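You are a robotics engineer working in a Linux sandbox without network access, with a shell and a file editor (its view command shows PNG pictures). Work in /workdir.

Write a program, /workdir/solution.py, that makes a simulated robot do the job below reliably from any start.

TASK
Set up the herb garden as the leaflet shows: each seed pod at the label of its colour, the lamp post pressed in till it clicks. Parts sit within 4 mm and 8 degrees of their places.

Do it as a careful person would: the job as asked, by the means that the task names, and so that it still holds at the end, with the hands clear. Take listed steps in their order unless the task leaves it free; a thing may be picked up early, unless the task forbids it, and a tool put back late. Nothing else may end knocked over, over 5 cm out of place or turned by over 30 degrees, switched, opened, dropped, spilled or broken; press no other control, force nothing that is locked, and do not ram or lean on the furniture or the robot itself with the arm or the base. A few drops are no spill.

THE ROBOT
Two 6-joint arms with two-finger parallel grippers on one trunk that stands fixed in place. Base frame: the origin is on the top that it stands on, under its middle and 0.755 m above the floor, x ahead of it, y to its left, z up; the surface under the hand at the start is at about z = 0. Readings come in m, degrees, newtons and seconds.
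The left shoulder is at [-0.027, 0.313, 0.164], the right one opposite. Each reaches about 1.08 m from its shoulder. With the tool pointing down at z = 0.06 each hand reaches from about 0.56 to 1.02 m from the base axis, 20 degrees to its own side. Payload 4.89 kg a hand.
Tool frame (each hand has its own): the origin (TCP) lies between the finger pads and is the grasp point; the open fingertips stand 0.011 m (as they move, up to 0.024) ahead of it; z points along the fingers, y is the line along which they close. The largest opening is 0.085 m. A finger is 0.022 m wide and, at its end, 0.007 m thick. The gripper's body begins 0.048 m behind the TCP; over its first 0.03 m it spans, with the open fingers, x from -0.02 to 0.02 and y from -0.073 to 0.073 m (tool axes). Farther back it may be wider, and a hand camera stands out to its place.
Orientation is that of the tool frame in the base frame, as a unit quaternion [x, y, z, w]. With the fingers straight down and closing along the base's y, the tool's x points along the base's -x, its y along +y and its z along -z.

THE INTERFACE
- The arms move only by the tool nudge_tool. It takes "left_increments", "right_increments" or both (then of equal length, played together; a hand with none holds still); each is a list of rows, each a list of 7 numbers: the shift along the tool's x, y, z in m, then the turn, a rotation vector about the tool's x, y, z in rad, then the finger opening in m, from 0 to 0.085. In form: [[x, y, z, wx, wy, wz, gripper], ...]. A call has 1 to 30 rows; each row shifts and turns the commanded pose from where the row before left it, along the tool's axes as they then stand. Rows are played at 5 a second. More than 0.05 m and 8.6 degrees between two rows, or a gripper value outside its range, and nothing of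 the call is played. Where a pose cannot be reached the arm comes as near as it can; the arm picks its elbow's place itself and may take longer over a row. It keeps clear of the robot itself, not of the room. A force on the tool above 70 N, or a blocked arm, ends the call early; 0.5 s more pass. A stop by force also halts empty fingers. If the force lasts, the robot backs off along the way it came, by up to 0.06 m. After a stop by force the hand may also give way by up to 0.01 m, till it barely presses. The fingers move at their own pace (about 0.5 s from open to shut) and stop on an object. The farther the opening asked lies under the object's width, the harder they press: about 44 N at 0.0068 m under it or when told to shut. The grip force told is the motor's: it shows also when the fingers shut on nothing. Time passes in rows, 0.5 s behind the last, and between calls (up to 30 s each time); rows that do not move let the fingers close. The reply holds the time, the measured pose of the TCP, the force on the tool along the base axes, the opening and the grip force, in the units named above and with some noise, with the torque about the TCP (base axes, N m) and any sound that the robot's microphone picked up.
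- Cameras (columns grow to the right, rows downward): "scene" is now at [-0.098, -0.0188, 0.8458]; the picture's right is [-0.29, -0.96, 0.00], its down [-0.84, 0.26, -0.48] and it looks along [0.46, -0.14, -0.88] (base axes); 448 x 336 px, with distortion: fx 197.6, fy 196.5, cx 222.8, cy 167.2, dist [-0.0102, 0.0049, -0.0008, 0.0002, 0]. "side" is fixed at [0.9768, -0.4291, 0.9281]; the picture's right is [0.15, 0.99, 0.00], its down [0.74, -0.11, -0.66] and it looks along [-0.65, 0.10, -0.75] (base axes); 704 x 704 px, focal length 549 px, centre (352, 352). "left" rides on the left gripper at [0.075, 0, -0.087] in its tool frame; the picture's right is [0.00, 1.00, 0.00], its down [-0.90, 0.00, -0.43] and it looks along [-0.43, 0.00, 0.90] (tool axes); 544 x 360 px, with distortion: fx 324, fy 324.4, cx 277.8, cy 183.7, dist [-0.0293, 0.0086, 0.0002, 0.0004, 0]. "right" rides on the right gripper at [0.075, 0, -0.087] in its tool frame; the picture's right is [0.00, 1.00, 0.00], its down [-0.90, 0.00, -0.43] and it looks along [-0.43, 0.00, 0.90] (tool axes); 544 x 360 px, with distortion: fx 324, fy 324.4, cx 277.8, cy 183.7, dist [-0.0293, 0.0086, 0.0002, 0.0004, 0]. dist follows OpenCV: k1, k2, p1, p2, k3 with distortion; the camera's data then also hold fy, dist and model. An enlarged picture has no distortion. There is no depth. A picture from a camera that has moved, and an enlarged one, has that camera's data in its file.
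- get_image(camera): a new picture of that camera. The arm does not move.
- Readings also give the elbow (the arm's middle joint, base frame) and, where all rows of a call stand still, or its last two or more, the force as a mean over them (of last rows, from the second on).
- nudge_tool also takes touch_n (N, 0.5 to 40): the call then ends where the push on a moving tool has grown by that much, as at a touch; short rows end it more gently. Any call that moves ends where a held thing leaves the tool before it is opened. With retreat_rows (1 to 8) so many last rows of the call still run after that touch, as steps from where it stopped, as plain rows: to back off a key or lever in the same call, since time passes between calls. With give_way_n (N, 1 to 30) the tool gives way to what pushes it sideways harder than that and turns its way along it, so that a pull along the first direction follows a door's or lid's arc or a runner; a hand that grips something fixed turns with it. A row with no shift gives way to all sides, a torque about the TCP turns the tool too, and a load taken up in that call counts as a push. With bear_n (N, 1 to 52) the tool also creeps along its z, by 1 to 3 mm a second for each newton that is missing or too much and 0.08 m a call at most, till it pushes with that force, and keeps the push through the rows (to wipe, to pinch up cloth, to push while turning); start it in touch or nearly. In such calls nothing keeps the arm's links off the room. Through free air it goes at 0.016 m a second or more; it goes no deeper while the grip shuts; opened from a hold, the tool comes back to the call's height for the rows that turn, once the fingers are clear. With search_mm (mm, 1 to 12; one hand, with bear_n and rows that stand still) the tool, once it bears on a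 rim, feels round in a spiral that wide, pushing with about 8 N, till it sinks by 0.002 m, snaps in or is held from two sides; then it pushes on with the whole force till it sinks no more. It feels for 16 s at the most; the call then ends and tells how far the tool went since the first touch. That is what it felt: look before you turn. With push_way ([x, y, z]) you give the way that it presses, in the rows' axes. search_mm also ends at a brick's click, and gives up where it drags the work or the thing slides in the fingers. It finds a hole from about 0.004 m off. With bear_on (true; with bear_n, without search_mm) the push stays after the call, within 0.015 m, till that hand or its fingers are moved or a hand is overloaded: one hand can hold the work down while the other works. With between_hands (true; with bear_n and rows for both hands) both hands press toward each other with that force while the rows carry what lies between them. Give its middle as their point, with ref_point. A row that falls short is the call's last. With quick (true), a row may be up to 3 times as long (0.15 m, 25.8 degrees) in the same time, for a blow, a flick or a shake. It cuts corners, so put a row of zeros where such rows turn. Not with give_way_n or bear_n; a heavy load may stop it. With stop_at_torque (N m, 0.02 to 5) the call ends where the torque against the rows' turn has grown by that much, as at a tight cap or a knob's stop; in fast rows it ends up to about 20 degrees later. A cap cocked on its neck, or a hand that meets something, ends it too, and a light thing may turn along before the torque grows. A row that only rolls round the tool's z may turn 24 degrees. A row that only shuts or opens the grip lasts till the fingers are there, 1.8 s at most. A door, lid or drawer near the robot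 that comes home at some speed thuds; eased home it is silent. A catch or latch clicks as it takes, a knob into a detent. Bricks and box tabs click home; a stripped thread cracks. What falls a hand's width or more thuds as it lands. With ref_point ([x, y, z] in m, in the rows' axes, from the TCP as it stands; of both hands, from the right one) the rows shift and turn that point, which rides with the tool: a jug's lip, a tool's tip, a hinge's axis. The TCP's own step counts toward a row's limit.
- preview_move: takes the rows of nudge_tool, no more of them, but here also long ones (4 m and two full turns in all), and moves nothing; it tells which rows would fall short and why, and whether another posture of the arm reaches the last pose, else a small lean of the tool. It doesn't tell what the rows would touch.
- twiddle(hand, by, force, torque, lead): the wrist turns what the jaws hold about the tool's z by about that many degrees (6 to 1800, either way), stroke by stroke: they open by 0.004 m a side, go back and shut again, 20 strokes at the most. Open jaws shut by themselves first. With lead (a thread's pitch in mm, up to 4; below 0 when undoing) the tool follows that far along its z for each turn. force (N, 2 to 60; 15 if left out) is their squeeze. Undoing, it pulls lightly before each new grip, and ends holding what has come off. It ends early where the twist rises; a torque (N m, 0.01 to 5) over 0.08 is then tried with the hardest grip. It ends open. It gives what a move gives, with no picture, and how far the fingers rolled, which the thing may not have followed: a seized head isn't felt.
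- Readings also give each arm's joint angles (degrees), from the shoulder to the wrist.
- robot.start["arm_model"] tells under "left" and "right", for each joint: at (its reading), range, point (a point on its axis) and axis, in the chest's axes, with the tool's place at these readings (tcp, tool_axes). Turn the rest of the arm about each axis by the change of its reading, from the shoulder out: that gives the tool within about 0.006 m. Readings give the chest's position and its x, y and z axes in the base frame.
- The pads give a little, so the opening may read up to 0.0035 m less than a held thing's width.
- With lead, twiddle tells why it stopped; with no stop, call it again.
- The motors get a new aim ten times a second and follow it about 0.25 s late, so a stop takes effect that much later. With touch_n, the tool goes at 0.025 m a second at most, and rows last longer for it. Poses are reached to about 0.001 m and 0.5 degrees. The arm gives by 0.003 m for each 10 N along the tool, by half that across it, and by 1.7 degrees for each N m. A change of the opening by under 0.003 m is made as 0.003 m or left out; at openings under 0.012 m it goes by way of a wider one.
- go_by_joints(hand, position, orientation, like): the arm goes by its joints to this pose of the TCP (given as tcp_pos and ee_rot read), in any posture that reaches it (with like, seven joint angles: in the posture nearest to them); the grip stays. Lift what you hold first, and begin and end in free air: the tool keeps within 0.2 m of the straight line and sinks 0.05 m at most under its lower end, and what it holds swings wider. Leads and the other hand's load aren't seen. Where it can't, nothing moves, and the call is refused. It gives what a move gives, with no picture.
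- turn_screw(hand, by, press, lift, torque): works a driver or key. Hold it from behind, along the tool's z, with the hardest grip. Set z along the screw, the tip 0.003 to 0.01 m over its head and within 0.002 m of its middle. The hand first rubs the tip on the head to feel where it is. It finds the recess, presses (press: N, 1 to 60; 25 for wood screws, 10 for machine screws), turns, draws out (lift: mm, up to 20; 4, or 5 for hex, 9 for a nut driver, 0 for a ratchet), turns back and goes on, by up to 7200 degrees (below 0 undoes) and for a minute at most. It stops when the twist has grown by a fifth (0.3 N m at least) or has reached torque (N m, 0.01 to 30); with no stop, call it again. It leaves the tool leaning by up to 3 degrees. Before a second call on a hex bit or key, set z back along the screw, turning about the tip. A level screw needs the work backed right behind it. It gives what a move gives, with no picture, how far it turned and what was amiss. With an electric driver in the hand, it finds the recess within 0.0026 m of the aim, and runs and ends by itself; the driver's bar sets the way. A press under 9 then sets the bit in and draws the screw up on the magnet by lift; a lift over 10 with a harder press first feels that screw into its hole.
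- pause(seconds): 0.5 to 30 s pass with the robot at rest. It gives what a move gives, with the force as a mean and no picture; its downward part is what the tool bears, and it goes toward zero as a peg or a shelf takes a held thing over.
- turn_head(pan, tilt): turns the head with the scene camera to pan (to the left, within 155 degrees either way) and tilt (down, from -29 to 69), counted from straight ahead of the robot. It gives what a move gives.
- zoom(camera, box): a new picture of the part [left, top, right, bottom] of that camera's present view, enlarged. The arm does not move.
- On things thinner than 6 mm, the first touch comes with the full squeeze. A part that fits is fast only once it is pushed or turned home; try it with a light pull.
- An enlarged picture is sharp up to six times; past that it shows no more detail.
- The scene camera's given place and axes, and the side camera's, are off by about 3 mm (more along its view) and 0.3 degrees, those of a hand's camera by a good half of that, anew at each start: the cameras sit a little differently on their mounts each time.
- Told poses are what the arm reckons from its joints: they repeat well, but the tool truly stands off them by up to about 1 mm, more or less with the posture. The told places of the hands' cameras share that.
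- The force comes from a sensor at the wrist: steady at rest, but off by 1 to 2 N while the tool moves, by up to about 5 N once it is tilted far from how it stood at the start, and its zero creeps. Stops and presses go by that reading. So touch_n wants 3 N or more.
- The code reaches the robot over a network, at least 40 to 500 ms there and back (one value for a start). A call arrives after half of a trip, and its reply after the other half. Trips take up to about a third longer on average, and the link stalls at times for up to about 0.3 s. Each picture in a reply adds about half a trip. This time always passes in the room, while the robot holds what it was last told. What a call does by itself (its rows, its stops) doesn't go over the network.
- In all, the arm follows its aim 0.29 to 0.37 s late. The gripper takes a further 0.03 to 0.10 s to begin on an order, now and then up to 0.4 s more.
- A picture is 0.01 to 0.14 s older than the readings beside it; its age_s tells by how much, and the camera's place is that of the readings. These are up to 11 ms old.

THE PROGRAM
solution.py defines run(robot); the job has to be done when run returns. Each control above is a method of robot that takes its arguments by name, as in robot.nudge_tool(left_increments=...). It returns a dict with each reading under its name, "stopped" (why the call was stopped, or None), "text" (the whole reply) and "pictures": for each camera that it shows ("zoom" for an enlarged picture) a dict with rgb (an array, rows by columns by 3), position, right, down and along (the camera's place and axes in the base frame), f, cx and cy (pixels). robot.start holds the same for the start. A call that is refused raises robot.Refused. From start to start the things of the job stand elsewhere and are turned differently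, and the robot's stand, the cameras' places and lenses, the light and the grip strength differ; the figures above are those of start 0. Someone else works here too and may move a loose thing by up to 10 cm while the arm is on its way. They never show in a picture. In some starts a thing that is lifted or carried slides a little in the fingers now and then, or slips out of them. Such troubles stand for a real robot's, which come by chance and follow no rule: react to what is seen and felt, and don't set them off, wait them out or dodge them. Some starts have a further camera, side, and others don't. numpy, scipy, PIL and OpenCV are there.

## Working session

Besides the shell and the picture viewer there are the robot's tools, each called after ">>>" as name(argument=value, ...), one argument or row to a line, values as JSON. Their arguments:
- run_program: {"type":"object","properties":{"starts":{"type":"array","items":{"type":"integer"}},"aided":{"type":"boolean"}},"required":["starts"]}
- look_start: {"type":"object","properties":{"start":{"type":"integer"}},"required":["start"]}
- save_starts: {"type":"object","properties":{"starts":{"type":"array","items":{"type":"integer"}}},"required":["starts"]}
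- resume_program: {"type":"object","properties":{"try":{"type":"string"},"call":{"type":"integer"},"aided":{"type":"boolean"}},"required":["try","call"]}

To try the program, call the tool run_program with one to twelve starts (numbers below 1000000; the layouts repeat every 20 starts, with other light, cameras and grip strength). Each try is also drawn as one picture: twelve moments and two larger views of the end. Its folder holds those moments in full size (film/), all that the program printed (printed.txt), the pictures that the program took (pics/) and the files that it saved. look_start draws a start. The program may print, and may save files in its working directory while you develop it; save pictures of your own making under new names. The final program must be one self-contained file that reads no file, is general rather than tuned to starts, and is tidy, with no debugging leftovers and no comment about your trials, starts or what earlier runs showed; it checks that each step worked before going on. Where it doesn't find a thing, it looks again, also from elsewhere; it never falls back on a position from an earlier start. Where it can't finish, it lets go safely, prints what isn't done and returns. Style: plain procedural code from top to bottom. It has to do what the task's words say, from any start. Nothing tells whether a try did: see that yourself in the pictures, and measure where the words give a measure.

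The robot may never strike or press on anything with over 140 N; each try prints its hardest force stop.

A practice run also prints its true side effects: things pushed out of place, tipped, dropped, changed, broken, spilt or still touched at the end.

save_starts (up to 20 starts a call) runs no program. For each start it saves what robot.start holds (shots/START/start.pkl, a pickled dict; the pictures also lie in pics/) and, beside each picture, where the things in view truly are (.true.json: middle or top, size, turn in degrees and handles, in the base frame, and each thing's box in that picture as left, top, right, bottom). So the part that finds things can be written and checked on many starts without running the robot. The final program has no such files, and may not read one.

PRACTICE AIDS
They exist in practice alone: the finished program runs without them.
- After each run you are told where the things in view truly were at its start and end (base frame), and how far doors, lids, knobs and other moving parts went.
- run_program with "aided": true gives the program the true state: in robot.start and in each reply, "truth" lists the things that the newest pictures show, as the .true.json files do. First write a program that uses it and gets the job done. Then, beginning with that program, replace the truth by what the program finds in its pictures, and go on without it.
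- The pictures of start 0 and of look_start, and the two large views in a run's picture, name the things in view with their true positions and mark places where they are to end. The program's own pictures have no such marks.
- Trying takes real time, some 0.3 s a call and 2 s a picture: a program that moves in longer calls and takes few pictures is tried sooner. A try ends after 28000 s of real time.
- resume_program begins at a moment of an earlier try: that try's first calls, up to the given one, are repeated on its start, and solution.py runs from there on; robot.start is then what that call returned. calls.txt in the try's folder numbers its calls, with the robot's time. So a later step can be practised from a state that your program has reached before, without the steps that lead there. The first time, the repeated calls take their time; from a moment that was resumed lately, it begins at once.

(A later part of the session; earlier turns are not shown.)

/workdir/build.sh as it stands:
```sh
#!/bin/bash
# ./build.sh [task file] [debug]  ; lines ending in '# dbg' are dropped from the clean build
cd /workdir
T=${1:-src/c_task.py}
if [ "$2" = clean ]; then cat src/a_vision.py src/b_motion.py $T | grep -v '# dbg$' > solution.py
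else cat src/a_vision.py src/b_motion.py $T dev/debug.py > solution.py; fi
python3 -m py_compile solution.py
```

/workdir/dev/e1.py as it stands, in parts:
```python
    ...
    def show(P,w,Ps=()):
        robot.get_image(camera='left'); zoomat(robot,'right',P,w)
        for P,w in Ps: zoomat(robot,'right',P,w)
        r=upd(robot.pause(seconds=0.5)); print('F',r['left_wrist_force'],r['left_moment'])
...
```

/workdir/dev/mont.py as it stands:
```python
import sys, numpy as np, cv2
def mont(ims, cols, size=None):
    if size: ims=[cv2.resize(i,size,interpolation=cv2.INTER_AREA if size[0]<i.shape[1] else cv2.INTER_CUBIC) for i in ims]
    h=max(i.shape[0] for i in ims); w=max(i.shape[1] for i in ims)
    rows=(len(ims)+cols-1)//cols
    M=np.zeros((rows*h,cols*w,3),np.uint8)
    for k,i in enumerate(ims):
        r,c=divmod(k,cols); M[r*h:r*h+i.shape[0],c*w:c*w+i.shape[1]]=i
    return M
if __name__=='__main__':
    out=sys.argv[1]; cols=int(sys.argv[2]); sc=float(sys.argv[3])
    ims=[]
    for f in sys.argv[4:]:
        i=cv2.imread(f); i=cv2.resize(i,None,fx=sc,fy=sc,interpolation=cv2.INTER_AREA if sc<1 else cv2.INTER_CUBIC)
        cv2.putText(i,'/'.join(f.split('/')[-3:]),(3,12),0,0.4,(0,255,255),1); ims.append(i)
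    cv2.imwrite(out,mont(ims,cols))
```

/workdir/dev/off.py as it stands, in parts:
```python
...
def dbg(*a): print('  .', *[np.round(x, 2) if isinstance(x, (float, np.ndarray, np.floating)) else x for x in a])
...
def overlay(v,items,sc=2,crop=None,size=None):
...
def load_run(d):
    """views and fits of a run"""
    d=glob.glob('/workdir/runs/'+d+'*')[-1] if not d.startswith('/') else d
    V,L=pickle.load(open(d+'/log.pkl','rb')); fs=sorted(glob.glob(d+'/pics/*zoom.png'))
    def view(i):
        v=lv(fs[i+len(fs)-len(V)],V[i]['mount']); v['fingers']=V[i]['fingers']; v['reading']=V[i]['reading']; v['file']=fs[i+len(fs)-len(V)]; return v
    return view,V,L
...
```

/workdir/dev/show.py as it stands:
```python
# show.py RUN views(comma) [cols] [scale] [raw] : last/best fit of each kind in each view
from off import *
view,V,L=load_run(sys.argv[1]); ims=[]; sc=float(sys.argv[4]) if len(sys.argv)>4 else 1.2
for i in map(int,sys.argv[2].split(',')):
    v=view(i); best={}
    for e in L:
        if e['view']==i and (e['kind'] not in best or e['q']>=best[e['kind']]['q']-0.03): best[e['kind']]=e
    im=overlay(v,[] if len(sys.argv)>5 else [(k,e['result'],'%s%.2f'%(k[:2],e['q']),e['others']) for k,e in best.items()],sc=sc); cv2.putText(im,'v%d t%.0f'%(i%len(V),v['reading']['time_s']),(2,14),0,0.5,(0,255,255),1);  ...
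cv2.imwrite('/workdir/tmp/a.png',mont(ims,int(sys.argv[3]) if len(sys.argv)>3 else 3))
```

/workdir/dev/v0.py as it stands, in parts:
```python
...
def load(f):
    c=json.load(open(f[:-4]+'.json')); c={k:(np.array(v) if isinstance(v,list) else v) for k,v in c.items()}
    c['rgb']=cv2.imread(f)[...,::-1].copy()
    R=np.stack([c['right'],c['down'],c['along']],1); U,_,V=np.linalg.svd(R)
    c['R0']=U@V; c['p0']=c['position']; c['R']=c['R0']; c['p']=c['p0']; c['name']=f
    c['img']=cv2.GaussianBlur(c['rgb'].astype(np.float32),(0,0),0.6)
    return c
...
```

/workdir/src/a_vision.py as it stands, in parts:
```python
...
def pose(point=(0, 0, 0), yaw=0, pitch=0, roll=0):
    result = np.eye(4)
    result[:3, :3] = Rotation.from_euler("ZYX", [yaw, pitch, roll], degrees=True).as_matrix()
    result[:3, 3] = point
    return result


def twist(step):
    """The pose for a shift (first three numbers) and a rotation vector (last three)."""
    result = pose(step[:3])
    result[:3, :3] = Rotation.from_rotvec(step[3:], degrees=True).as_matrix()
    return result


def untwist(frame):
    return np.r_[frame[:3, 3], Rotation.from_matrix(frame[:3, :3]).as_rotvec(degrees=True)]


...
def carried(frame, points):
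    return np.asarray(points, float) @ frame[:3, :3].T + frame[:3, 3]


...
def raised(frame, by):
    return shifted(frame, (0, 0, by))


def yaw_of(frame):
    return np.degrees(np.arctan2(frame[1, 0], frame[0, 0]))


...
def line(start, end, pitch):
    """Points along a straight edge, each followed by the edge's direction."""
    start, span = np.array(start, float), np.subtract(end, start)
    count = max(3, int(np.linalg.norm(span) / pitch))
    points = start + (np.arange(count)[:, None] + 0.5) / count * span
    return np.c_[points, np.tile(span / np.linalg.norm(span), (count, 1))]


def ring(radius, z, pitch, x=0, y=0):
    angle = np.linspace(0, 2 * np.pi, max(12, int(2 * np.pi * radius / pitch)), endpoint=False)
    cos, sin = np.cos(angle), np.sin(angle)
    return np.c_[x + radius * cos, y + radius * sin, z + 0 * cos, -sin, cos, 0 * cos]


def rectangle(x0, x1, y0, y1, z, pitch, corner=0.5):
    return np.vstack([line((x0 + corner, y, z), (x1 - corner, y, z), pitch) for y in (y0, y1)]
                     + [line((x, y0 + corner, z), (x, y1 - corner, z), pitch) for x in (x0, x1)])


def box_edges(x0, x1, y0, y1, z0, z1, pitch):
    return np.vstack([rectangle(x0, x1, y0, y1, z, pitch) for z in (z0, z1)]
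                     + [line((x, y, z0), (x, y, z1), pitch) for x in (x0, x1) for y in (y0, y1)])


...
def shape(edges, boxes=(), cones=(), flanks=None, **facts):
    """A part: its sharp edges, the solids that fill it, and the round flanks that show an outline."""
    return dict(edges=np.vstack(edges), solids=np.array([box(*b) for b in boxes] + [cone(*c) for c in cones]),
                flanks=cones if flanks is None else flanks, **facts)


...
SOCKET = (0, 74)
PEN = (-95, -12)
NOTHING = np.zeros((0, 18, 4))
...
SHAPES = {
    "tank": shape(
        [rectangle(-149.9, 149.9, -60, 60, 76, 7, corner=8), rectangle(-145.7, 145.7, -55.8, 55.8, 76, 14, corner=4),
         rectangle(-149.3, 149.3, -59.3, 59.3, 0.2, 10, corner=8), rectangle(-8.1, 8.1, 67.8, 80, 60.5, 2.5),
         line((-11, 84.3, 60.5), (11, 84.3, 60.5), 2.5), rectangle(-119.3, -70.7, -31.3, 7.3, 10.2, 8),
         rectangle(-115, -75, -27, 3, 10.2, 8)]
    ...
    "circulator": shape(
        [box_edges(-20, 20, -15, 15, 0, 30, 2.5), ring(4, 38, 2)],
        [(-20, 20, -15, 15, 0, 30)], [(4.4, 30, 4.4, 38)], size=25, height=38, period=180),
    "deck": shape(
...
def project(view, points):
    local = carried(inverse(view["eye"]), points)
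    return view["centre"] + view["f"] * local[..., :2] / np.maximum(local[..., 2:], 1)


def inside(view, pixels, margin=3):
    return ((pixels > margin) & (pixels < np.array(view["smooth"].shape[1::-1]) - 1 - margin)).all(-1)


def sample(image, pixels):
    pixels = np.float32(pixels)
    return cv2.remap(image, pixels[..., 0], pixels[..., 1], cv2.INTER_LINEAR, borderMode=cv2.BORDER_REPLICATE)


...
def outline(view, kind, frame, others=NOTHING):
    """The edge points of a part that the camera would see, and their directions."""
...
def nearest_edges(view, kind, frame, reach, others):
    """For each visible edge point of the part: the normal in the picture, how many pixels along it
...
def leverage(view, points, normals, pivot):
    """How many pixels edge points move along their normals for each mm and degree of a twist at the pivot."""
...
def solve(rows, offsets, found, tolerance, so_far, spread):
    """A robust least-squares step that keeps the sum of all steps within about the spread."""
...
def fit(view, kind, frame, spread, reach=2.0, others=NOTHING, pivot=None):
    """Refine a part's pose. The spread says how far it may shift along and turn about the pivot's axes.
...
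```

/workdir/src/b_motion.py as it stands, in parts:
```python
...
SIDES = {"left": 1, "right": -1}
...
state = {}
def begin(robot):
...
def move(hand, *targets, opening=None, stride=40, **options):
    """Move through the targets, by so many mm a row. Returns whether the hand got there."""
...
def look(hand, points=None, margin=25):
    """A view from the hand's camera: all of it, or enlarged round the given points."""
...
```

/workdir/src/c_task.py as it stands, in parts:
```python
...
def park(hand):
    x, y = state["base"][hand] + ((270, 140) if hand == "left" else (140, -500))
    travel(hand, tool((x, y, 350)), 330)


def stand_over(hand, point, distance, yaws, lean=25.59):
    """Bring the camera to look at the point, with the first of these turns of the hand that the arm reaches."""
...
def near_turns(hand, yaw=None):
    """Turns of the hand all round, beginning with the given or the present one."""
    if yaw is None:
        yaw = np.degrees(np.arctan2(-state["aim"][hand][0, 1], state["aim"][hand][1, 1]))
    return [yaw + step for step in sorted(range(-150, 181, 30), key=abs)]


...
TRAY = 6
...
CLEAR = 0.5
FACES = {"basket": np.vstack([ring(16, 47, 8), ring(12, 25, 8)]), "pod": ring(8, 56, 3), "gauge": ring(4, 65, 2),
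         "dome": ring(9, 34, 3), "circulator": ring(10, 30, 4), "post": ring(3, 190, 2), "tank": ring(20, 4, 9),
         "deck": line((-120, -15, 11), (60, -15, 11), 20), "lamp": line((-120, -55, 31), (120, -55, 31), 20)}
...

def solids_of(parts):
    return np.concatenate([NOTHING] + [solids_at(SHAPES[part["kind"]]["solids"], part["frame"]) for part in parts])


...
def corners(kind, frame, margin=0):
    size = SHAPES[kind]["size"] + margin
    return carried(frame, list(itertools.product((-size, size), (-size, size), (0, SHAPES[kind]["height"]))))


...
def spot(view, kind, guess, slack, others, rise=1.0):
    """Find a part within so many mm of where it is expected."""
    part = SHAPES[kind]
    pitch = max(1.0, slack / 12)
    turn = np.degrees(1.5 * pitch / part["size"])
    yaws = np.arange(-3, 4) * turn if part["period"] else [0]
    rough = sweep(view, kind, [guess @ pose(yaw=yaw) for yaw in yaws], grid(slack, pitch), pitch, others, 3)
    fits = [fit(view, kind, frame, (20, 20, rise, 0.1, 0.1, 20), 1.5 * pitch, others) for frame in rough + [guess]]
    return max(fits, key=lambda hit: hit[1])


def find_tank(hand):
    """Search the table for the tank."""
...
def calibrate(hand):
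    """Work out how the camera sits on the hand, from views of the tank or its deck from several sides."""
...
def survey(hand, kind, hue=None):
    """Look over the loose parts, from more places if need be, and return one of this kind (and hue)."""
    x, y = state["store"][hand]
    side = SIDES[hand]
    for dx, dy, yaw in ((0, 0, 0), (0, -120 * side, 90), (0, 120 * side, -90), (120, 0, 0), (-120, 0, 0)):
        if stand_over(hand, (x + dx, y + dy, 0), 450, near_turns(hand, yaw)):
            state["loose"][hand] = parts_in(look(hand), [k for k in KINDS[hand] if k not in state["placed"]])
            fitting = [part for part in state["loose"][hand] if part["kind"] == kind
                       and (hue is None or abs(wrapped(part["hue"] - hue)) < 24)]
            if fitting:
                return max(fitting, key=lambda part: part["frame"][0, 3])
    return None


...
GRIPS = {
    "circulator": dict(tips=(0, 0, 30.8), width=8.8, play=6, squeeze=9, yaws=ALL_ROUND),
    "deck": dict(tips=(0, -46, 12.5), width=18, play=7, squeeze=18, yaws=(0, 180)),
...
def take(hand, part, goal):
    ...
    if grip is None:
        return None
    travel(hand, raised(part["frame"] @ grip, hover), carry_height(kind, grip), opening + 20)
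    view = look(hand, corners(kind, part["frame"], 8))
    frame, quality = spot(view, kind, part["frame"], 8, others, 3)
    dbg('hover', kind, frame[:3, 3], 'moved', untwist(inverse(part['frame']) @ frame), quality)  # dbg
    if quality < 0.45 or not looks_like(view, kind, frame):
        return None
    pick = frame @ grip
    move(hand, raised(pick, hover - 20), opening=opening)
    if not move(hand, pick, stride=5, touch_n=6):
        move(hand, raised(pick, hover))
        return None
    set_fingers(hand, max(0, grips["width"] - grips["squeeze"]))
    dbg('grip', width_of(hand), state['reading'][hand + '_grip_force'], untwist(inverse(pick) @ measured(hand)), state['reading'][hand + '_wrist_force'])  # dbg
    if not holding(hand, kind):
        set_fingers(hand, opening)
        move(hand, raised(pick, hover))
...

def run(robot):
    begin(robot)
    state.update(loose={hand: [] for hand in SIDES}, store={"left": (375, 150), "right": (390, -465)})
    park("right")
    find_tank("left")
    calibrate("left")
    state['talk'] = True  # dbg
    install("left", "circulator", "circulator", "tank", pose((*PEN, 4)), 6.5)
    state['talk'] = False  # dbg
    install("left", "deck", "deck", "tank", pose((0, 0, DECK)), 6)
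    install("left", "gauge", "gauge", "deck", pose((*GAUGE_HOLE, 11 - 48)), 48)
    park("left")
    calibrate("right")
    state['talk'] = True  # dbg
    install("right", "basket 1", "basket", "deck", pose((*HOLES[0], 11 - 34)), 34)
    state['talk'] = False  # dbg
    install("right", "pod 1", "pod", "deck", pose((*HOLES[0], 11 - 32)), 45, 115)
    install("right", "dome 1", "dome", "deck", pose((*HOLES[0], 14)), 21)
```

View /workdir/tmp/a.png

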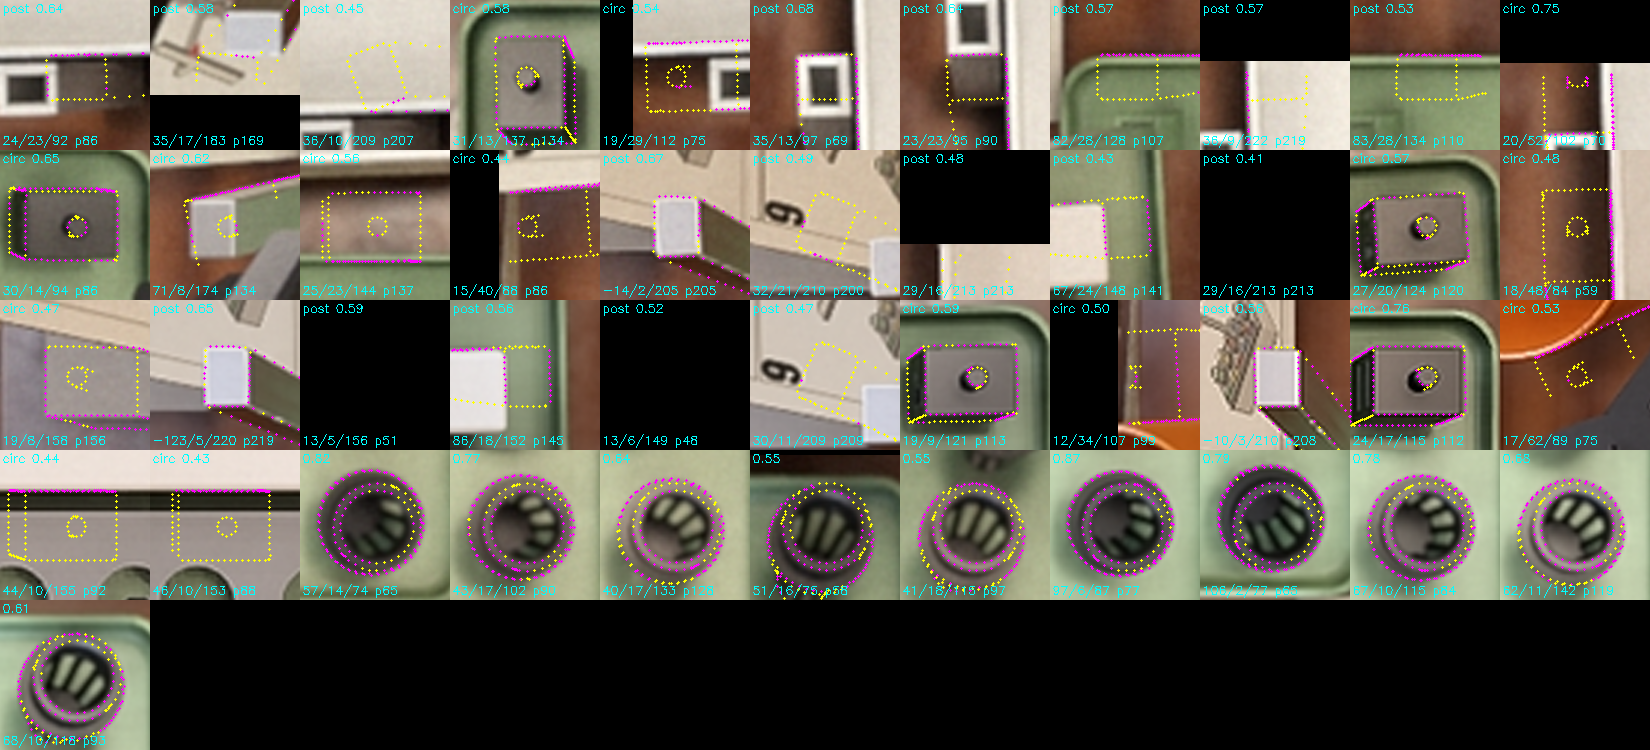

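```bash
cd /workdir && python3 - <<'EOF'
s=open('src/c_task.py').read()
old=s[s.index('FACES = {'):s.index('def solids_of')]
new='''FACES = {"basket": np.vstack([ring(13, 46, 5), ring(10, 46, 5)]), "pod": ring(8, 56, 3), "gauge": ring(4, 65, 2),
         "dome": ring(9, 34, 3), "circulator": rectangle(-16, 16, -11, 11, 30, 3), "tank": ring(20, 4, 9),
         "post": rectangle(-6, 6, -4, 4, 190, 1.5), "deck": line((-120, -15, 11), (60, -15, 11), 20),
         "lamp": line((-120, -55, 31), (120, -55, 31), 20)}


def paint(view, frame, points):
    return sample(view["smooth"], project(view, carried(frame, points[:, :3]))[None])


def colours(view, frame, points):
    """Hue, saturation and brightness at points of a part."""
    return cv2.cvtColor(paint(view, frame, points), cv2.COLOR_RGB2HSV)[0]


def hue_of(shades):
    """The hue of the stronger colours among these."""
    return np.degrees(np.angle((shades[:, 1] ** 3 * np.exp(1j * np.radians(shades[:, 0]))).sum()))


def stands_out(view, kind, frame):
    """Whether a part's top is of one colour, and differs from what lies round it."""
    within, without = (paint(view, frame, FACES[kind][:, :3] * scale)[0] for scale in (1, (1.6, 1.8, 1)))
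    scatter = np.linalg.norm(within - np.median(within, axis=0), axis=1)
    return np.percentile(np.linalg.norm(within - without, axis=1), 25) > max(12, np.percentile(scatter, 75))


def looks_like(view, kind, frame):
    if inside(view, project(view, carried(frame, FACES[kind][:, :3]))).mean() < 0.4 + 0.5 * (SHAPES[kind]["size"] < 99):
        return False
    shades = colours(view, frame, FACES[kind])
    hue, (saturation, value) = hue_of(shades), np.median(shades[:, 1:], axis=0)
    if kind == "basket":
        return np.percentile(shades[:, 2], 10) < 80 and saturation < 0.5
    if kind == "pod":
        return saturation > 0.18 and value > 90 and colours(view, frame, ring(1.5, 56, 1))[:, 2].mean() < 0.85 * value
    if kind == "gauge":
        return abs(hue - 27) < 18 and saturation > 0.3 and value > 150
    if kind == "circulator":
        return value < 180 and saturation < (0.15 if 55 < hue < 170 else 0.36) and stands_out(view, kind, frame)
    if kind == "post":
        return value > 120 and saturation < 0.2 and stands_out(view, kind, frame)
    return saturation < 0.3 and value > 90


'''
s=s.replace(old,new)
open('src/c_task.py','w').write(s)
EOF
cd dev && (python3 t2.py 1,3,6,17,19 > ../tmp/o1.txt & python3 t2.py 9,10,11,12,15 > ../tmp/o2.txt; wait); cat ../tmp/o1.txt ../tmp/o2.txt | grep -v tank | sed -e 's/|pod.*//' -e 's/|deck.*|post/post/'
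```

```text
== start 1
post (498,67)0.66 |gaug [3]0.67 |circ [3]0.70 6s
|bask [0]0.89 [1]0.83 [1]0.80 [2]0.67 [1]0.65 
post (385,-48)0.67 (500,66)0.56 |gaug [1]0.59 |circ [2]0.58 7s
post (386,-89)0.73 (500,66)0.50 |gaug [1]0.77 |circ [3]0.65 7s
== start 3
post (497,91)0.67 (374,124)0.40 |gaug [2]0.63 |circ [1]0.57 (696,49)0.47 7s
|bask [3]0.86 [3]0.83 [3]0.73 [2]0.71 [2]0.66 
== start 6
post (503,67)0.65 |gaug [2]0.58 |circ [3]0.66 6s
|bask [2]0.88 [2]0.85 [2]0.78 [2]0.67 [2]0.65 
== start 17
post (488,68)0.69 (369,116)0.40 |gaug [2]0.54 |circ [3]0.62 7s
|bask [2]0.88 [2]0.85 [2]0.78 [2]0.70 [2]0.66 
== start 19
post (494,90)0.65 |gaug [4]0.60 |circ [4]0.59 6s
|bask [2]0.87 [2]0.76 [2]0.75 [1]0.64 [2]0.62 
== start 9
post (503,63)0.62 |gaug [4]0.67 |circ [4]0.62 7s
|bask [2]0.85 [2]0.85 [2]0.71 [1]0.70 [1]0.68 
== start 10
post (498,68)0.67 |gaug [2]0.60 |circ [3]0.65 6s
|bask [2]0.87 [2]0.79 [2]0.78 [1]0.68 [2]0.61 
== start 11
post (486,73)0.61 |gaug [3]0.60 |circ [3]0.72 7s
|bask [1]0.86 [0]0.82 [1]0.71 [2]0.69 [2]0.63 
== start 12
post (504,65)0.64 |gaug [2]0.62 |circ [2]0.61 7s
|bask [1]0.84 [1]0.84 [0]0.76 [0]0.69 [1]0.63 
== start 15
post (450,65)0.56 |gaug [2]0.60 |circ [2]0.76 6s
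|bask [1]0.82 [0]0.77 [0]0.64 [1]0.55 [1]0.55 
```

```bash
cd /workdir && python3 - <<'EOF'
s=open('src/c_task.py').read()
s=s.replace("for dx, dy, yaw in ((0, 0, 0), (0, -120 * side, 90), (0, 120 * side, -90), (120, 0, 0), (-120, 0, 0)):\n        if stand_over(hand, (x + dx, y + dy, 0), 450, near_turns(hand, yaw)):",
"for dx, dy, yaw in ((0, 0, 0), (0, -120 * side, 90), (0, 120 * side, -90), (120, 0, 0), (-120, 0, 0)):\n        if stand_over(hand, (x + dx, y + dy, 0), 450, near_turns(hand, yaw + 45 * (1 + side))):")
s=s.replace("""    yaws = np.arange(-3, 4) * turn if part["period"] else [0]""","""    yaws = np.arange(-4, 5) * turn if part["period"] else [0]""")
open('src/c_task.py','w').write(s)
EOF
./build.sh
```

```text
(no output)
```

>>> run_program(
  starts=[0],
)

```text
start 0: the program crashed; ended at 42 s after 27 calls; force stops 0; side effects: none; picture: runs/009_start0/film.png
truly, at the start (base frame, m): herb garden tank middle [0.334, -0.156, 0.038], turned -88.0 degrees; water circulator middle [0.25, 0.067, 0.025], turned 0.0 degrees; planting deck middle [0.375, 0.231, 0.019], turned -180.0 degrees; water gauge middle [0.315, 0.067, 0.039], turned -90.0 degrees; net basket middle [0.247, -0.38, 0.03], turned -90.0 degrees; sprouting dome middle [0.247, -0.55, 0.024], turned -90.0 degrees; net basket middle [0.311, -0.38, 0.03], turned -90.0 degrees; sprouting dome middle [0.311, -0.55, 0.024], turned -90.0 degrees; net basket middle [0.375, -0.38, 0.03], turned -90.0 degrees; sprouting dome middle [0.375, -0.55, 0.024], turned -90.0 degrees; net basket middle [0.439, -0.38, 0.03], turned -90.0 degrees; sprouting dome middle [0.439, -0.55, 0.024], turned -90.0 degrees; net basket middle [0.503, -0.38, 0.03], turned -90.0 degrees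; sprouting dome middle [0.503, -0.55, 0.024], turned -90.0 degrees; green seed pod middle [0.439, -0.465, 0.034], turned -90.0 degrees; yellow seed pod middle [0.247, -0.465, 0.034], turned -90.0 degrees
truly, at the end (base frame, m): herb garden tank middle [0.334, -0.156, 0.038], turned -88.0 degrees; water circulator middle [0.25, 0.067, 0.025], turned 0.0 degrees; planting deck middle [0.375, 0.231, 0.019], turned -180.0 degrees; water gauge middle [0.315, 0.067, 0.039], turned -90.0 degrees; net basket middle [0.247, -0.38, 0.03], turned -90.0 degrees; sprouting dome middle [0.247, -0.55, 0.024], turned -90.0 degrees; net basket middle [0.311, -0.38, 0.03], turned -90.0 degrees; sprouting dome middle [0.311, -0.55, 0.024], turned -90.0 degrees; net basket middle [0.375, -0.38, 0.03], turned -90.0 degrees; sprouting dome middle [0.375, -0.55, 0.024], turned -90.0 degrees; net basket middle [0.439, -0.38, 0.03], turned -90.0 degrees; sprouting dome middle [0.439, -0.55, 0.024], turned -90.0 degrees; net basket middle [0.503, -0.38, 0.03], turned -90.0 degrees; sprouting dome middle [0.503, -0.55, 0.024], turned -90.0 degrees; green seed pod middle [0.439, -0.465, 0.034], turned -90.0 degrees; yellow seed pod middle [0.247, -0.465, 0.034], turned -90.0 degrees
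  . cal view [0.23 1.09 0.46 0.13 0.11 0.06] 0.89 (v1)
  . cal view [ 4.24  0.82  0.45  0.13 -0.08  0.1 ] 0.95 (v2)
  . cal view [ 0.78  1.29 -0.11  0.1  -0.04  0.04] 0.86 (v3)
  . cal view [ 1.45 -1.65 -0.07 -0.02  0.05  0.04] 0.96 (v4)
  . cal left [-0.9  -0.04 -0.1  -0.   -0.18 -0.09 -0.02 -2.45  0.23  0.   -0.    0.14] 0.19 (v4)
circulator
  . seen deck [375.96 230.75   6.03] 179.93 0.81 25.25 (v5)
  . seen lamp [375.91  87.44   5.42] 179.97 1.0 39.86 (v5)
  . seen post [500.67  66.82   5.36] 83.91 0.56 -91.34 (v5)
  . seen gauge [315.67  67.34   5.9 ] -0.0 0.62 27.2 (v5)
  . seen circulator [251.4   67.26   5.74] -0.3 0.53 32.17 (v5)
  . plan circulator at [251.4   67.26   5.74] lean, room [0 8 8] turns 131.69 50.22 (v5)
  . hover circulator [250.39  69.02   0.3 ] moved [-1.02  1.76 -5.44  0.02 -0.02  0.2 ] 0.69 (v6)
    [left t=41] [250.7  69.3  58.1] [0.4, 0.8, 0.3] stopped in row 5 (left hand): TOUCH
END cpu 10 views 7
Traceback (most recent call last):
  File "solution.py", line 946, in run
    try: _run(robot)
         ~~~~^^^^^^^
  File "solution.py", line 913, in run
    install("left", "circulator", "circulator", "tank", pose((*PEN, 4)), 6.5)
    ~~~~~~~^^^^^^^^^^^^^^^^^^^^^^^^^^^^^^^^^^^^^^^^^^^^^^^^^^^^^^^^^^^^^^^^^^
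  File "solution.py", line 891, in install
    raise RuntimeError(f"the {name} could not be taken")
RuntimeError: the circulator could not be taken
```

```bash
cd /workdir/dev && cat > t8.py <<'EOF'
from off import *
view,V,L=load_run('009_start0'); v=view(6)
T,q=fit(v,'circulator',pose((251,67,6)),(20,20,.01,.01,.01,10),2); print(untwist(T),q)
cv2.imwrite('/workdir/tmp/a.png',overlay(v,[('circulator',T)],sc=2))
EOF
python3 t8.py
```

```text
[251.12  66.8    6.     0.    -0.     0.27] 0.45045045045045046
```

View /workdir/tmp/a.png

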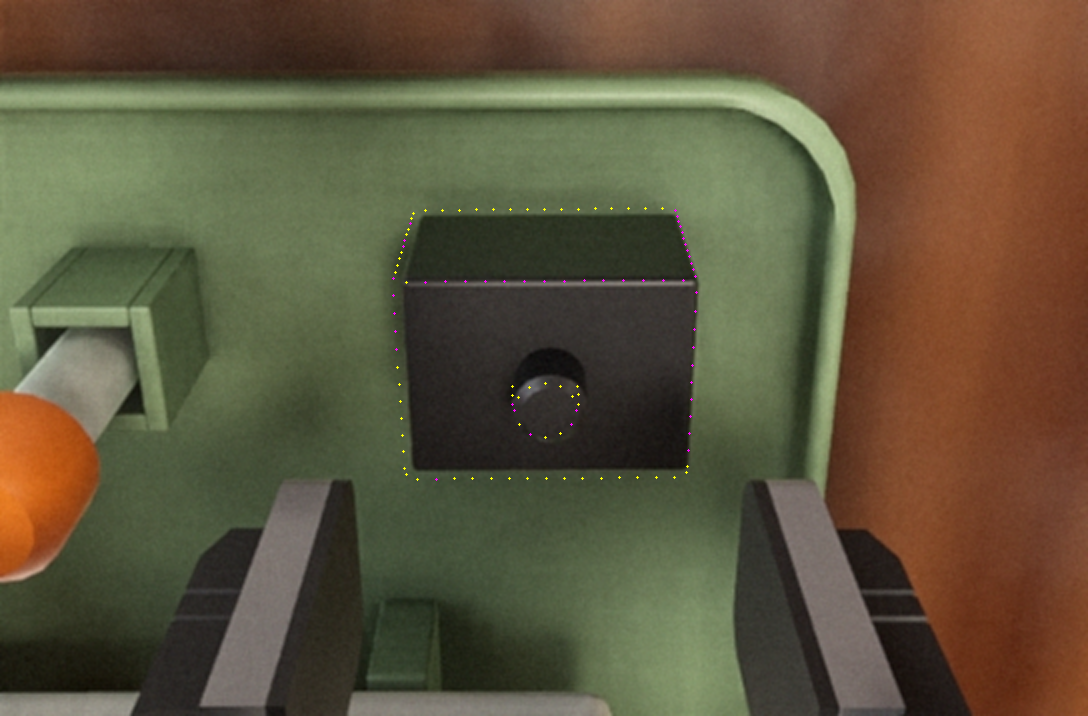

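```bash
cd /workdir && cat > dev/dims.py <<'EOF'
from off import *
from scipy.optimize import least_squares
def refine(kind,make,p0,obs,spread=(20,20,.02,.01,.01,10),names=None):
    """make(p)->shape ; obs=[(view,frame,others)] ; alternately fit poses and params (joint GN with per-view pose)"""
    p=np.array(p0,float); frames=[o[1] for o in obs]; spread=np.array(spread,float); n=len(p)
    for it,reach in enumerate((1.5,1.2,1,.8,.6,.5,.5)):
        SHAPES[kind]=make(p); A=np.eye(n)*4.; b=np.zeros(n); qs=[]
        for i,(v,_,oth) in enumerate(obs):
            frames[i],q=fit(v,kind,frames[i],spread,reach,oth); qs.append(q); T=frames[i]
            P,N,O,F,S=nearest_edges(v,kind,T,reach,oth)
            if len(P)<10: continue
            J=[]
            for k in range(n):
                d=p.copy(); d[k]+=.01; SHAPES[kind]=make(d); Q,_=outline(v,kind,T,oth); SHAPES[kind]=make(p)
                near=np.linalg.norm(P[:,None]-Q[None],axis=2); j=near.argmin(1); J.append(((project(v,Q[j])-project(v,P))*N).sum(1)/.01*(near.min(1)<.05))
            J=np.array(J).T/S[:,None]; R=leverage(v,P,N,pose(T[:3,3]))/S[:,None]; o=O/S; w=F/(1+(o/(.4*reach))**2)*25
            H=R.T*w@R+np.diag(spread**-2); C=J.T*w@R
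            A+=J.T*w@J-C@np.linalg.solve(H,C.T); b+=J.T*w@o-C@np.linalg.solve(H,R.T*w@o)
        p+=np.linalg.solve(A,b)
    SHAPES[kind]=make(p); print(kind,'params',p,'+-',np.sqrt(np.diag(np.linalg.inv(A))),'q',np.array(qs)); return frames
EOF
cd dev && cat > t8.py <<'EOF'
from dims import *
view,V,L=load_run('009_start0')
mk=lambda p:shape([box_edges(-p[0],p[0],-p[1],p[1],0,p[2],2.5),ring(p[3],38,2)],[(-p[0],p[0],-p[1],p[1],0,p[2])],[(p[4],p[2],p[4],37.5)],size=25,height=38,period=180)
fr=refine('circulator',mk,[19.3,14.3,30,4.4,5],[(view(i),pose((250.7,67,6)),NOTHING) for i in (6,5,1,2)]); print([untwist(f) for f in fr])
EOF
python3 t8.py
```

```text
circulator params [19.65 14.53 27.56  5.47  5.21] +- [0.02 0.03 0.1  0.06 0.1 ] q [0.87 0.53 0.62 0.75]
[array([250.42,  67.27,   6.01,   0.  ,  -0.  ,  -0.01]), array([250.78,  67.47,   6.  ,   0.  ,   0.  ,  -0.16]), array([252.83,  69.23,   6.  ,   0.  ,   0.  ,   0.34]), array([252.54,  64.64,   6.  ,   0.  ,  -0.  ,  -1.1 ])]
```

```bash
cd /workdir && python3 - <<'EOF'
s=open('src/a_vision.py').read()
s=s.replace("""[box_edges(-20, 20, -15, 15, 0, 30, 2.5), ring(4, 38, 2)],
        [(-20, 20, -15, 15, 0, 30)], [(4.4, 30, 4.4, 38)], size=25""","""[box_edges(-19.65, 19.65, -14.55, 14.55, 0, 27.6, 2.5), ring(5.2, 38, 2), ring(5.2, 28, 2)],
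        [(-19.65, 19.65, -14.55, 14.55, 0, 27.6)], [(5.2, 27.6, 5.2, 38)], size=25""")
open('src/a_vision.py','w').write(s)
s=open('src/c_task.py').read()
s=s.replace('rectangle(-16, 16, -11, 11, 30, 3)','rectangle(-16, 16, -11, 11, 28, 3)')
s=s.replace('dict(tips=(0, 0, 30.8), width=8.8, play=6, squeeze=9','dict(tips=(0, 0, 29), width=10.2, play=6, squeeze=11')
s=s.replace("""    pick = frame @ grip
    move(hand, raised(pick, hover - 20)""","""    frame[2, 3] = TRAY
    frame, quality = fit(view, kind, frame, (5, 5, 0.1, 0.1, 0.1, 3), 2, others)
    dbg('pinned', frame[:3, 3], quality)  # dbg
    pick = frame @ grip
    move(hand, raised(pick, hover - 20)""")
open('src/c_task.py','w').write(s)
EOF
./build.sh
```

```text
(no output)
```

>>> run_program(
  starts=[0],
)

```text
start 0: the program crashed; ended at 54 s after 34 calls; force stops 0; side effects: garden pump is still touched; picture: runs/010_start0/film.png
truly, at the start (base frame, m): herb garden tank middle [0.334, -0.156, 0.038], turned -88.0 degrees; water circulator middle [0.25, 0.067, 0.025], turned 0.0 degrees; planting deck middle [0.375, 0.231, 0.019], turned -180.0 degrees; water gauge middle [0.315, 0.067, 0.039], turned -90.0 degrees; net basket middle [0.247, -0.38, 0.03], turned -90.0 degrees; sprouting dome middle [0.247, -0.55, 0.024], turned -90.0 degrees; net basket middle [0.311, -0.38, 0.03], turned -90.0 degrees; sprouting dome middle [0.311, -0.55, 0.024], turned -90.0 degrees; net basket middle [0.375, -0.38, 0.03], turned -90.0 degrees; sprouting dome middle [0.375, -0.55, 0.024], turned -90.0 degrees; net basket middle [0.439, -0.38, 0.03], turned -90.0 degrees; sprouting dome middle [0.439, -0.55, 0.024], turned -90.0 degrees; net basket middle [0.503, -0.38, 0.03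], turned -90.0 degrees; sprouting dome middle [0.503, -0.55, 0.024], turned -90.0 degrees; green seed pod middle [0.439, -0.465, 0.034], turned -90.0 degrees; yellow seed pod middle [0.247, -0.465, 0.034], turned -90.0 degrees
truly, at the end (base frame, m): herb garden tank middle [0.334, -0.156, 0.038], turned -88.0 degrees; water circulator middle [0.308, -0.062, 0.034], turned -85.0 degrees; planting deck middle [0.375, 0.231, 0.019], turned -180.0 degrees; water gauge middle [0.315, 0.067, 0.039], turned -90.0 degrees; net basket middle [0.247, -0.38, 0.03], turned -90.0 degrees; sprouting dome middle [0.247, -0.55, 0.024], turned -90.0 degrees; net basket middle [0.311, -0.38, 0.03], turned -90.0 degrees; sprouting dome middle [0.311, -0.55, 0.024], turned -90.0 degrees; net basket middle [0.375, -0.38, 0.03], turned -90.0 degrees; sprouting dome middle [0.375, -0.55, 0.024], turned -90.0 degrees; net basket middle [0.439, -0.38, 0.03], turned -90.0 degrees; sprouting dome middle [0.439, -0.55, 0.024], turned -90.0 degrees; net basket middle [0.503, -0.38, 0.03], turned -90.0 degrees; sprouting dome middle [0.503, -0.55, 0.024], turned -90.0 degrees; green seed pod middle [0.439, -0.465, 0.034], turned -90.0 degrees; yellow seed pod middle [0.247, -0.465, 0.034], turned -90.0 degrees
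  . cal view [0.19 0.82 0.55 0.09 0.11 0.07] 0.9 (v1)
  . cal view [ 4.08  0.98  0.64  0.22 -0.05  0.09] 0.93 (v2)
  . cal view [0.73 1.34 0.02 0.15 0.   0.07] 0.87 (v3)
  . cal view [ 1.42 -1.63  0.08 -0.03  0.02  0.05] 0.96 (v4)
  . cal left [-1.01 -0.52 -0.08 -0.09 -0.16 -0.02  0.02 -2.4   0.35 -0.   -0.01  0.08] 0.19 (v4)
circulator
  . seen deck [376.   231.03   5.97] 179.87 0.81 27.04 (v5)
  . seen lamp [375.67  87.67   5.29] 179.87 0.99 39.97 (v5)
  . seen post [500.26  66.87   5.52] 84.3 0.58 -77.98 (v5)
  . seen gauge [315.3   67.6    5.89] 0.0 0.53 27.05 (v5)
  . seen circulator [250.62  67.9    6.48] -0.38 0.64 31.69 (v5)
  . plan circulator at [250.62  67.9    6.48] lean, room [0.  8.  7.9] turns 131.62 50.13 (v5)
  . hover circulator [250.5   67.08   6.03] moved [-0.11 -0.83 -0.44 -0.01 -0.    0.13] 0.87 (v6)
  . pinned [250.5   67.09   6.  ] 0.88 (v6)
  . grip 9.9 43.3 [ 0.19 -0.21  0.4  -0.09 -0.09  0.1 ] [0.5, 0.1, -0.1] (v6)
  . in hand [ 0.09 -0.04  0.32 -0.05  1.49 -2.66] 0.63 (v7)
  . base tank [ 0.33 -0.46 -0.16  0.02 -0.    0.1 ] 0.46 (v7)
  . off by [-0.44 -0.64 17.25 -1.7   0.06  2.61] lag [ 0.6  -0.45 -0.94  0.01 -0.22 -0.05] (v7)
  . in hand [-0.53  0.06 -0.47 -0.06  0.65  0.21] 0.64 (v8)
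  . base tank [ 0.07 -0.3  -0.01  0.01 -0.    0.23] 0.29 (v8)
  . off by [-0.13  0.47 12.23 -0.29  0.1   0.11] lag [ 0.07 -0.02  1.24  0.03  0.36  0.32] (v8)
    [left t=54] [306.5 -62.3  68.1] [0.5, 0.5, 0.7] stopped in row 3 (left hand): TOUCH
  . down [ 0.17  0.29 11.94  0.28 -0.03 -0.01] [0.5, 0.5, 0.7] (v8)
END cpu 10 views 9
Traceback (most recent call last):
  File "solution.py", line 949, in run
    try: _run(robot)
         ~~~~^^^^^^^
  File "solution.py", line 916, in run
    install("left", "circulator", "circulator", "tank", pose((*PEN, 4)), 6.5)
    ~~~~~~~^^^^^^^^^^^^^^^^^^^^^^^^^^^^^^^^^^^^^^^^^^^^^^^^^^^^^^^^^^^^^^^^^^
  File "solution.py", line 897, in install
    raise RuntimeError(f"the {name} did not go in")
RuntimeError: the circulator did not go in
```

```bash
cd /workdir/dev && python3 show.py 010_start0 7,8 2 1.7
```

```text
(no output)
```

View /workdir/tmp/a.png

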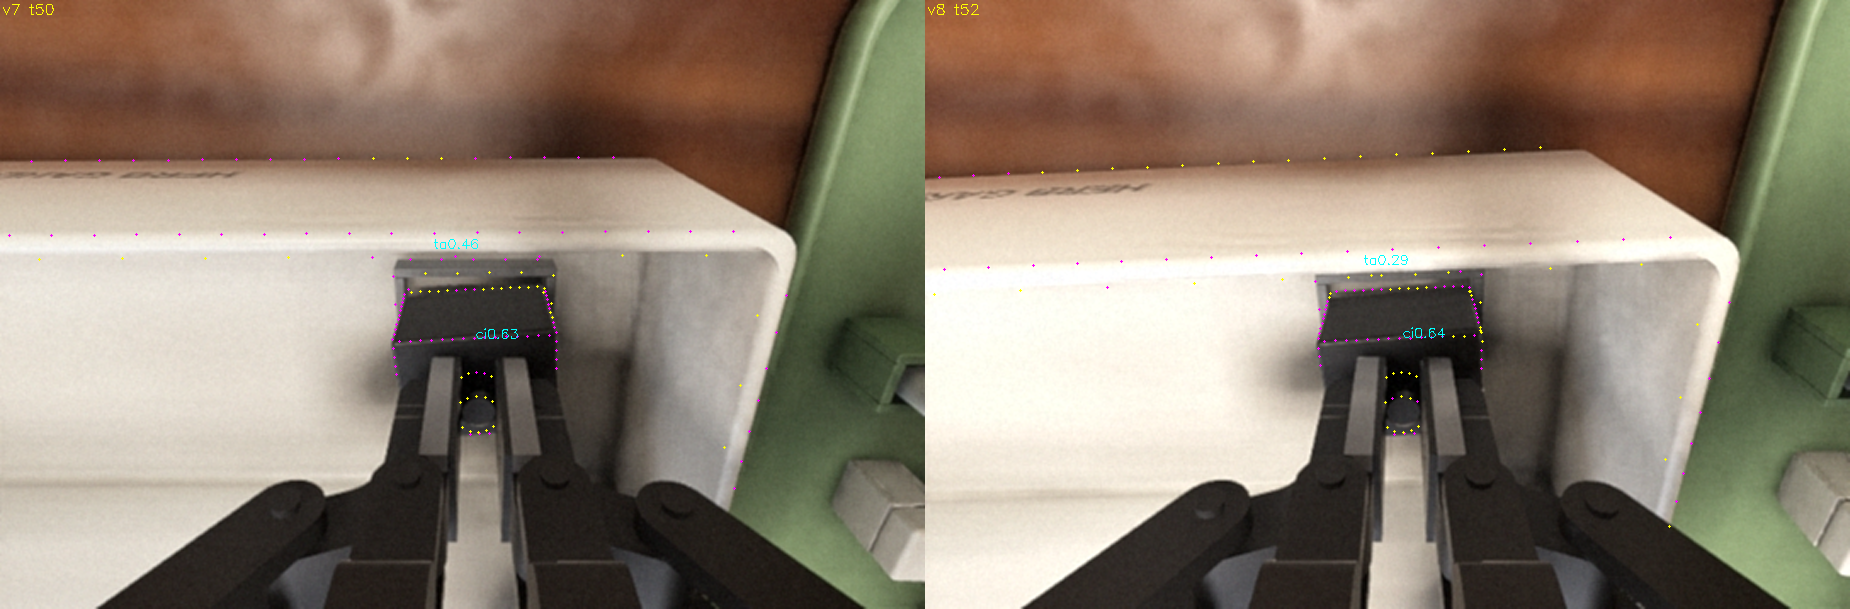

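```bash
cd /workdir/dev && cat > t8.py <<'EOF'
from dims import *
cal=np.load('/workdir/tmp/cal0.npy')
view,V,L=load_run('010_start0')
def mk(p):
    hx,hy,z,ix,iy,fx,px,py,ox,oy,nx,ny,pz=p
    pen=[rectangle(px-a,px+a,py-b,py+b,h,4,1) for a,b in((ox,oy),(nx,ny)) for h in (pz,4)]
    return shape([rectangle(-hx,hx,-hy,hy,z,5,8),rectangle(-ix,ix,-iy,iy,z,10,4),rectangle(-90-fx,90+fx,-fx,fx,0.5,8,8),rectangle(-8.1,8.1,67.8,80,60.5,2.5),line((-11,84.3,60.5),(11,84.3,60.5),2.5)]+[line((x,62,60.5),(x,83,60.5),2.5) for x in(-12.3,12.3)]+pen,
     [(-149,149,-hy,-iy,0,z),(-149,149,iy,hy,0,z),(-hx,-ix,-59,59,0,z),(ix,hx,-59,59,0,z),(-12.2,12.2,59,84.2,20,60.5),(px-ox,px+ox,py-oy,py-ny,0,pz),(px-ox,px+ox,py+ny,py+oy,0,pz),(px-ox,px-nx,py-oy,py+oy,0,pz),(px+nx,px+ox,py-oy,py+oy,0,pz)],size=162,height=76,period=360)
T=pose((322.4,-156.7,0),-88.3); obs=[]
for i in (0,1,2,3,4,7,8):
    v=view(i); v['eye']=v['told']@twist(cal[0]); oth=[e for e in L if e['view']==i and e['kind']=='tank'][-1]['others']; obs.append((v,T,oth))
for n in (40,42,44,47,49,52): obs.append((lv(f'/workdir/runs/005_start0/pics/{n:03d}_left.png',twist(cal[0])),T,NOTHING))
obs.append((lv(f'/workdir/runs/005_start0/pics/053_zoom.png',twist(cal[0])),T,NOTHING))
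for pz in (12,15):
    fr=refine('tank',mk,[149.7,59.7,75.6,146.3,56.3,59.3,-95,-12,24,19,21,16,pz],obs,(3,3,.3,.03,.03,1))
print(np.array([untwist(f)[[0,1,2,5]] for f in fr]))
ims=[overlay(obs[i][0],[('tank',fr[i],'',obs[i][2])],sc=3) for i in (5,2)]
ims[0]=ims[0][380:760,500:1450]; u=(project(obs[2][0],carried(fr[2],(-95,-12,10)))*3).astype(int); ims[1]=cv2.resize(ims[1][u[1]-110:u[1]+110,u[0]-110:u[0]+110],(380,380))
cv2.imwrite('/workdir/tmp/a.png',np.hstack(ims))
EOF
python3 t8.py
```

```text
tank params [150.53  60.32  73.84 146.26  56.14  59.01 -95.82 -12.14  24.57  19.73  20.27  15.3    6.09] +- [0.04 0.02 0.08 0.04 0.02 0.5  0.03 0.02 0.02 0.02 0.02 0.02 0.09] q [0.94 0.9  0.91 0.83 0.94 0.29 0.35 0.93 0.92 0.91 0.88 0.95 0.82 0.41]
tank params [150.37  60.26  74.24 146.07  56.08  58.88 -95.66 -12.01  24.42  19.68  20.4   15.23   7.64] +- [0.04 0.02 0.08 0.04 0.02 0.5  0.03 0.02 0.02 0.02 0.02 0.02 0.1 ] q [0.95 0.9  0.88 0.83 0.92 0.29 0.24 0.93 0.91 0.91 0.88 0.95 0.86 0.41]
[[ 322.48 -156.94    0.24  -88.33]
 [ 322.22 -156.58    0.47  -88.31]
 [ 322.06 -156.84    0.7   -88.26]
 [ 322.79 -156.78    0.28  -88.39]
 [ 322.54 -156.74    0.31  -88.31]
 [ 323.01 -156.5     0.17  -88.35]
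 [ 323.08 -156.47    0.63  -88.38]
 [ 322.55 -156.45    0.49  -88.34]
 [ 322.34 -156.69    0.54  -88.33]
 [ 322.46 -156.45    0.57  -88.32]
 [ 322.21 -156.99    0.78  -88.39]
 [ 322.07 -156.83    0.77  -88.3 ]
 [ 321.66 -156.42    0.4   -88.31]
 [ 322.4  -156.28    1.08  -88.34]]
```

View /workdir/tmp/a.png

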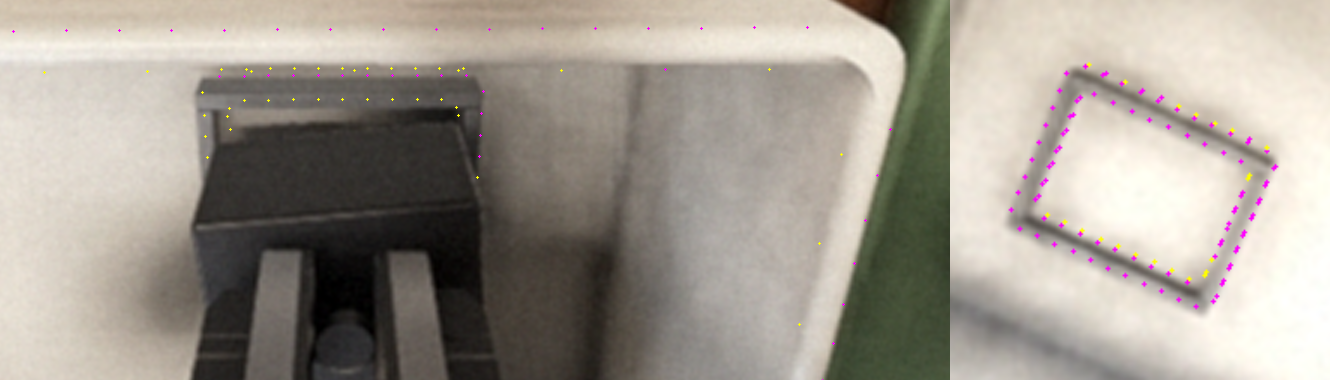

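```bash
cd /workdir && python3 - <<'EOF'
s=open('src/c_task.py').read()
s=s[:s.index('def run(robot):')]+'''def run(robot):
    begin(robot)
    state.update(loose={hand: [] for hand in SIDES}, store={"left": (375, 150), "right": (390, -465)})
    park("right")
    find_tank("left")
    calibrate("left")
    T = state['tank']; y0 = yaw_of(T)
    for yaw, lean in ((0, 5), (90, 5), (180, 5), (270, 5), (90, 25)):
        p = carried(T, (*PEN, 10))
        if stand_over('left', p, 230, [y0 + yaw, y0 + yaw + 20, y0 + yaw - 20], lean): look('left', corners('circulator', pose(p), 5)); look('left')
    for yaw, lean in ((90, 25), (180, 5), (0, 5), (90, -5)):
        p = carried(T, (*SOCKET, 60))
        if stand_over('left', p, 180, [y0 + yaw, y0 + yaw + 20, y0 + yaw - 20], lean): look('left', corners('socket', T @ pose((*SOCKET, 0))))
    for yaw in (0, 180):
        if stand_over('left', (250, 67, 20), 200, [yaw, yaw + 20, yaw - 20], -8): look('left', corners('circulator', pose((250, 67, 6))))
'''
open('dev/e_task.py','w').write(s)
EOF
./build.sh dev/e_task.py
```

```text
(no output)
```

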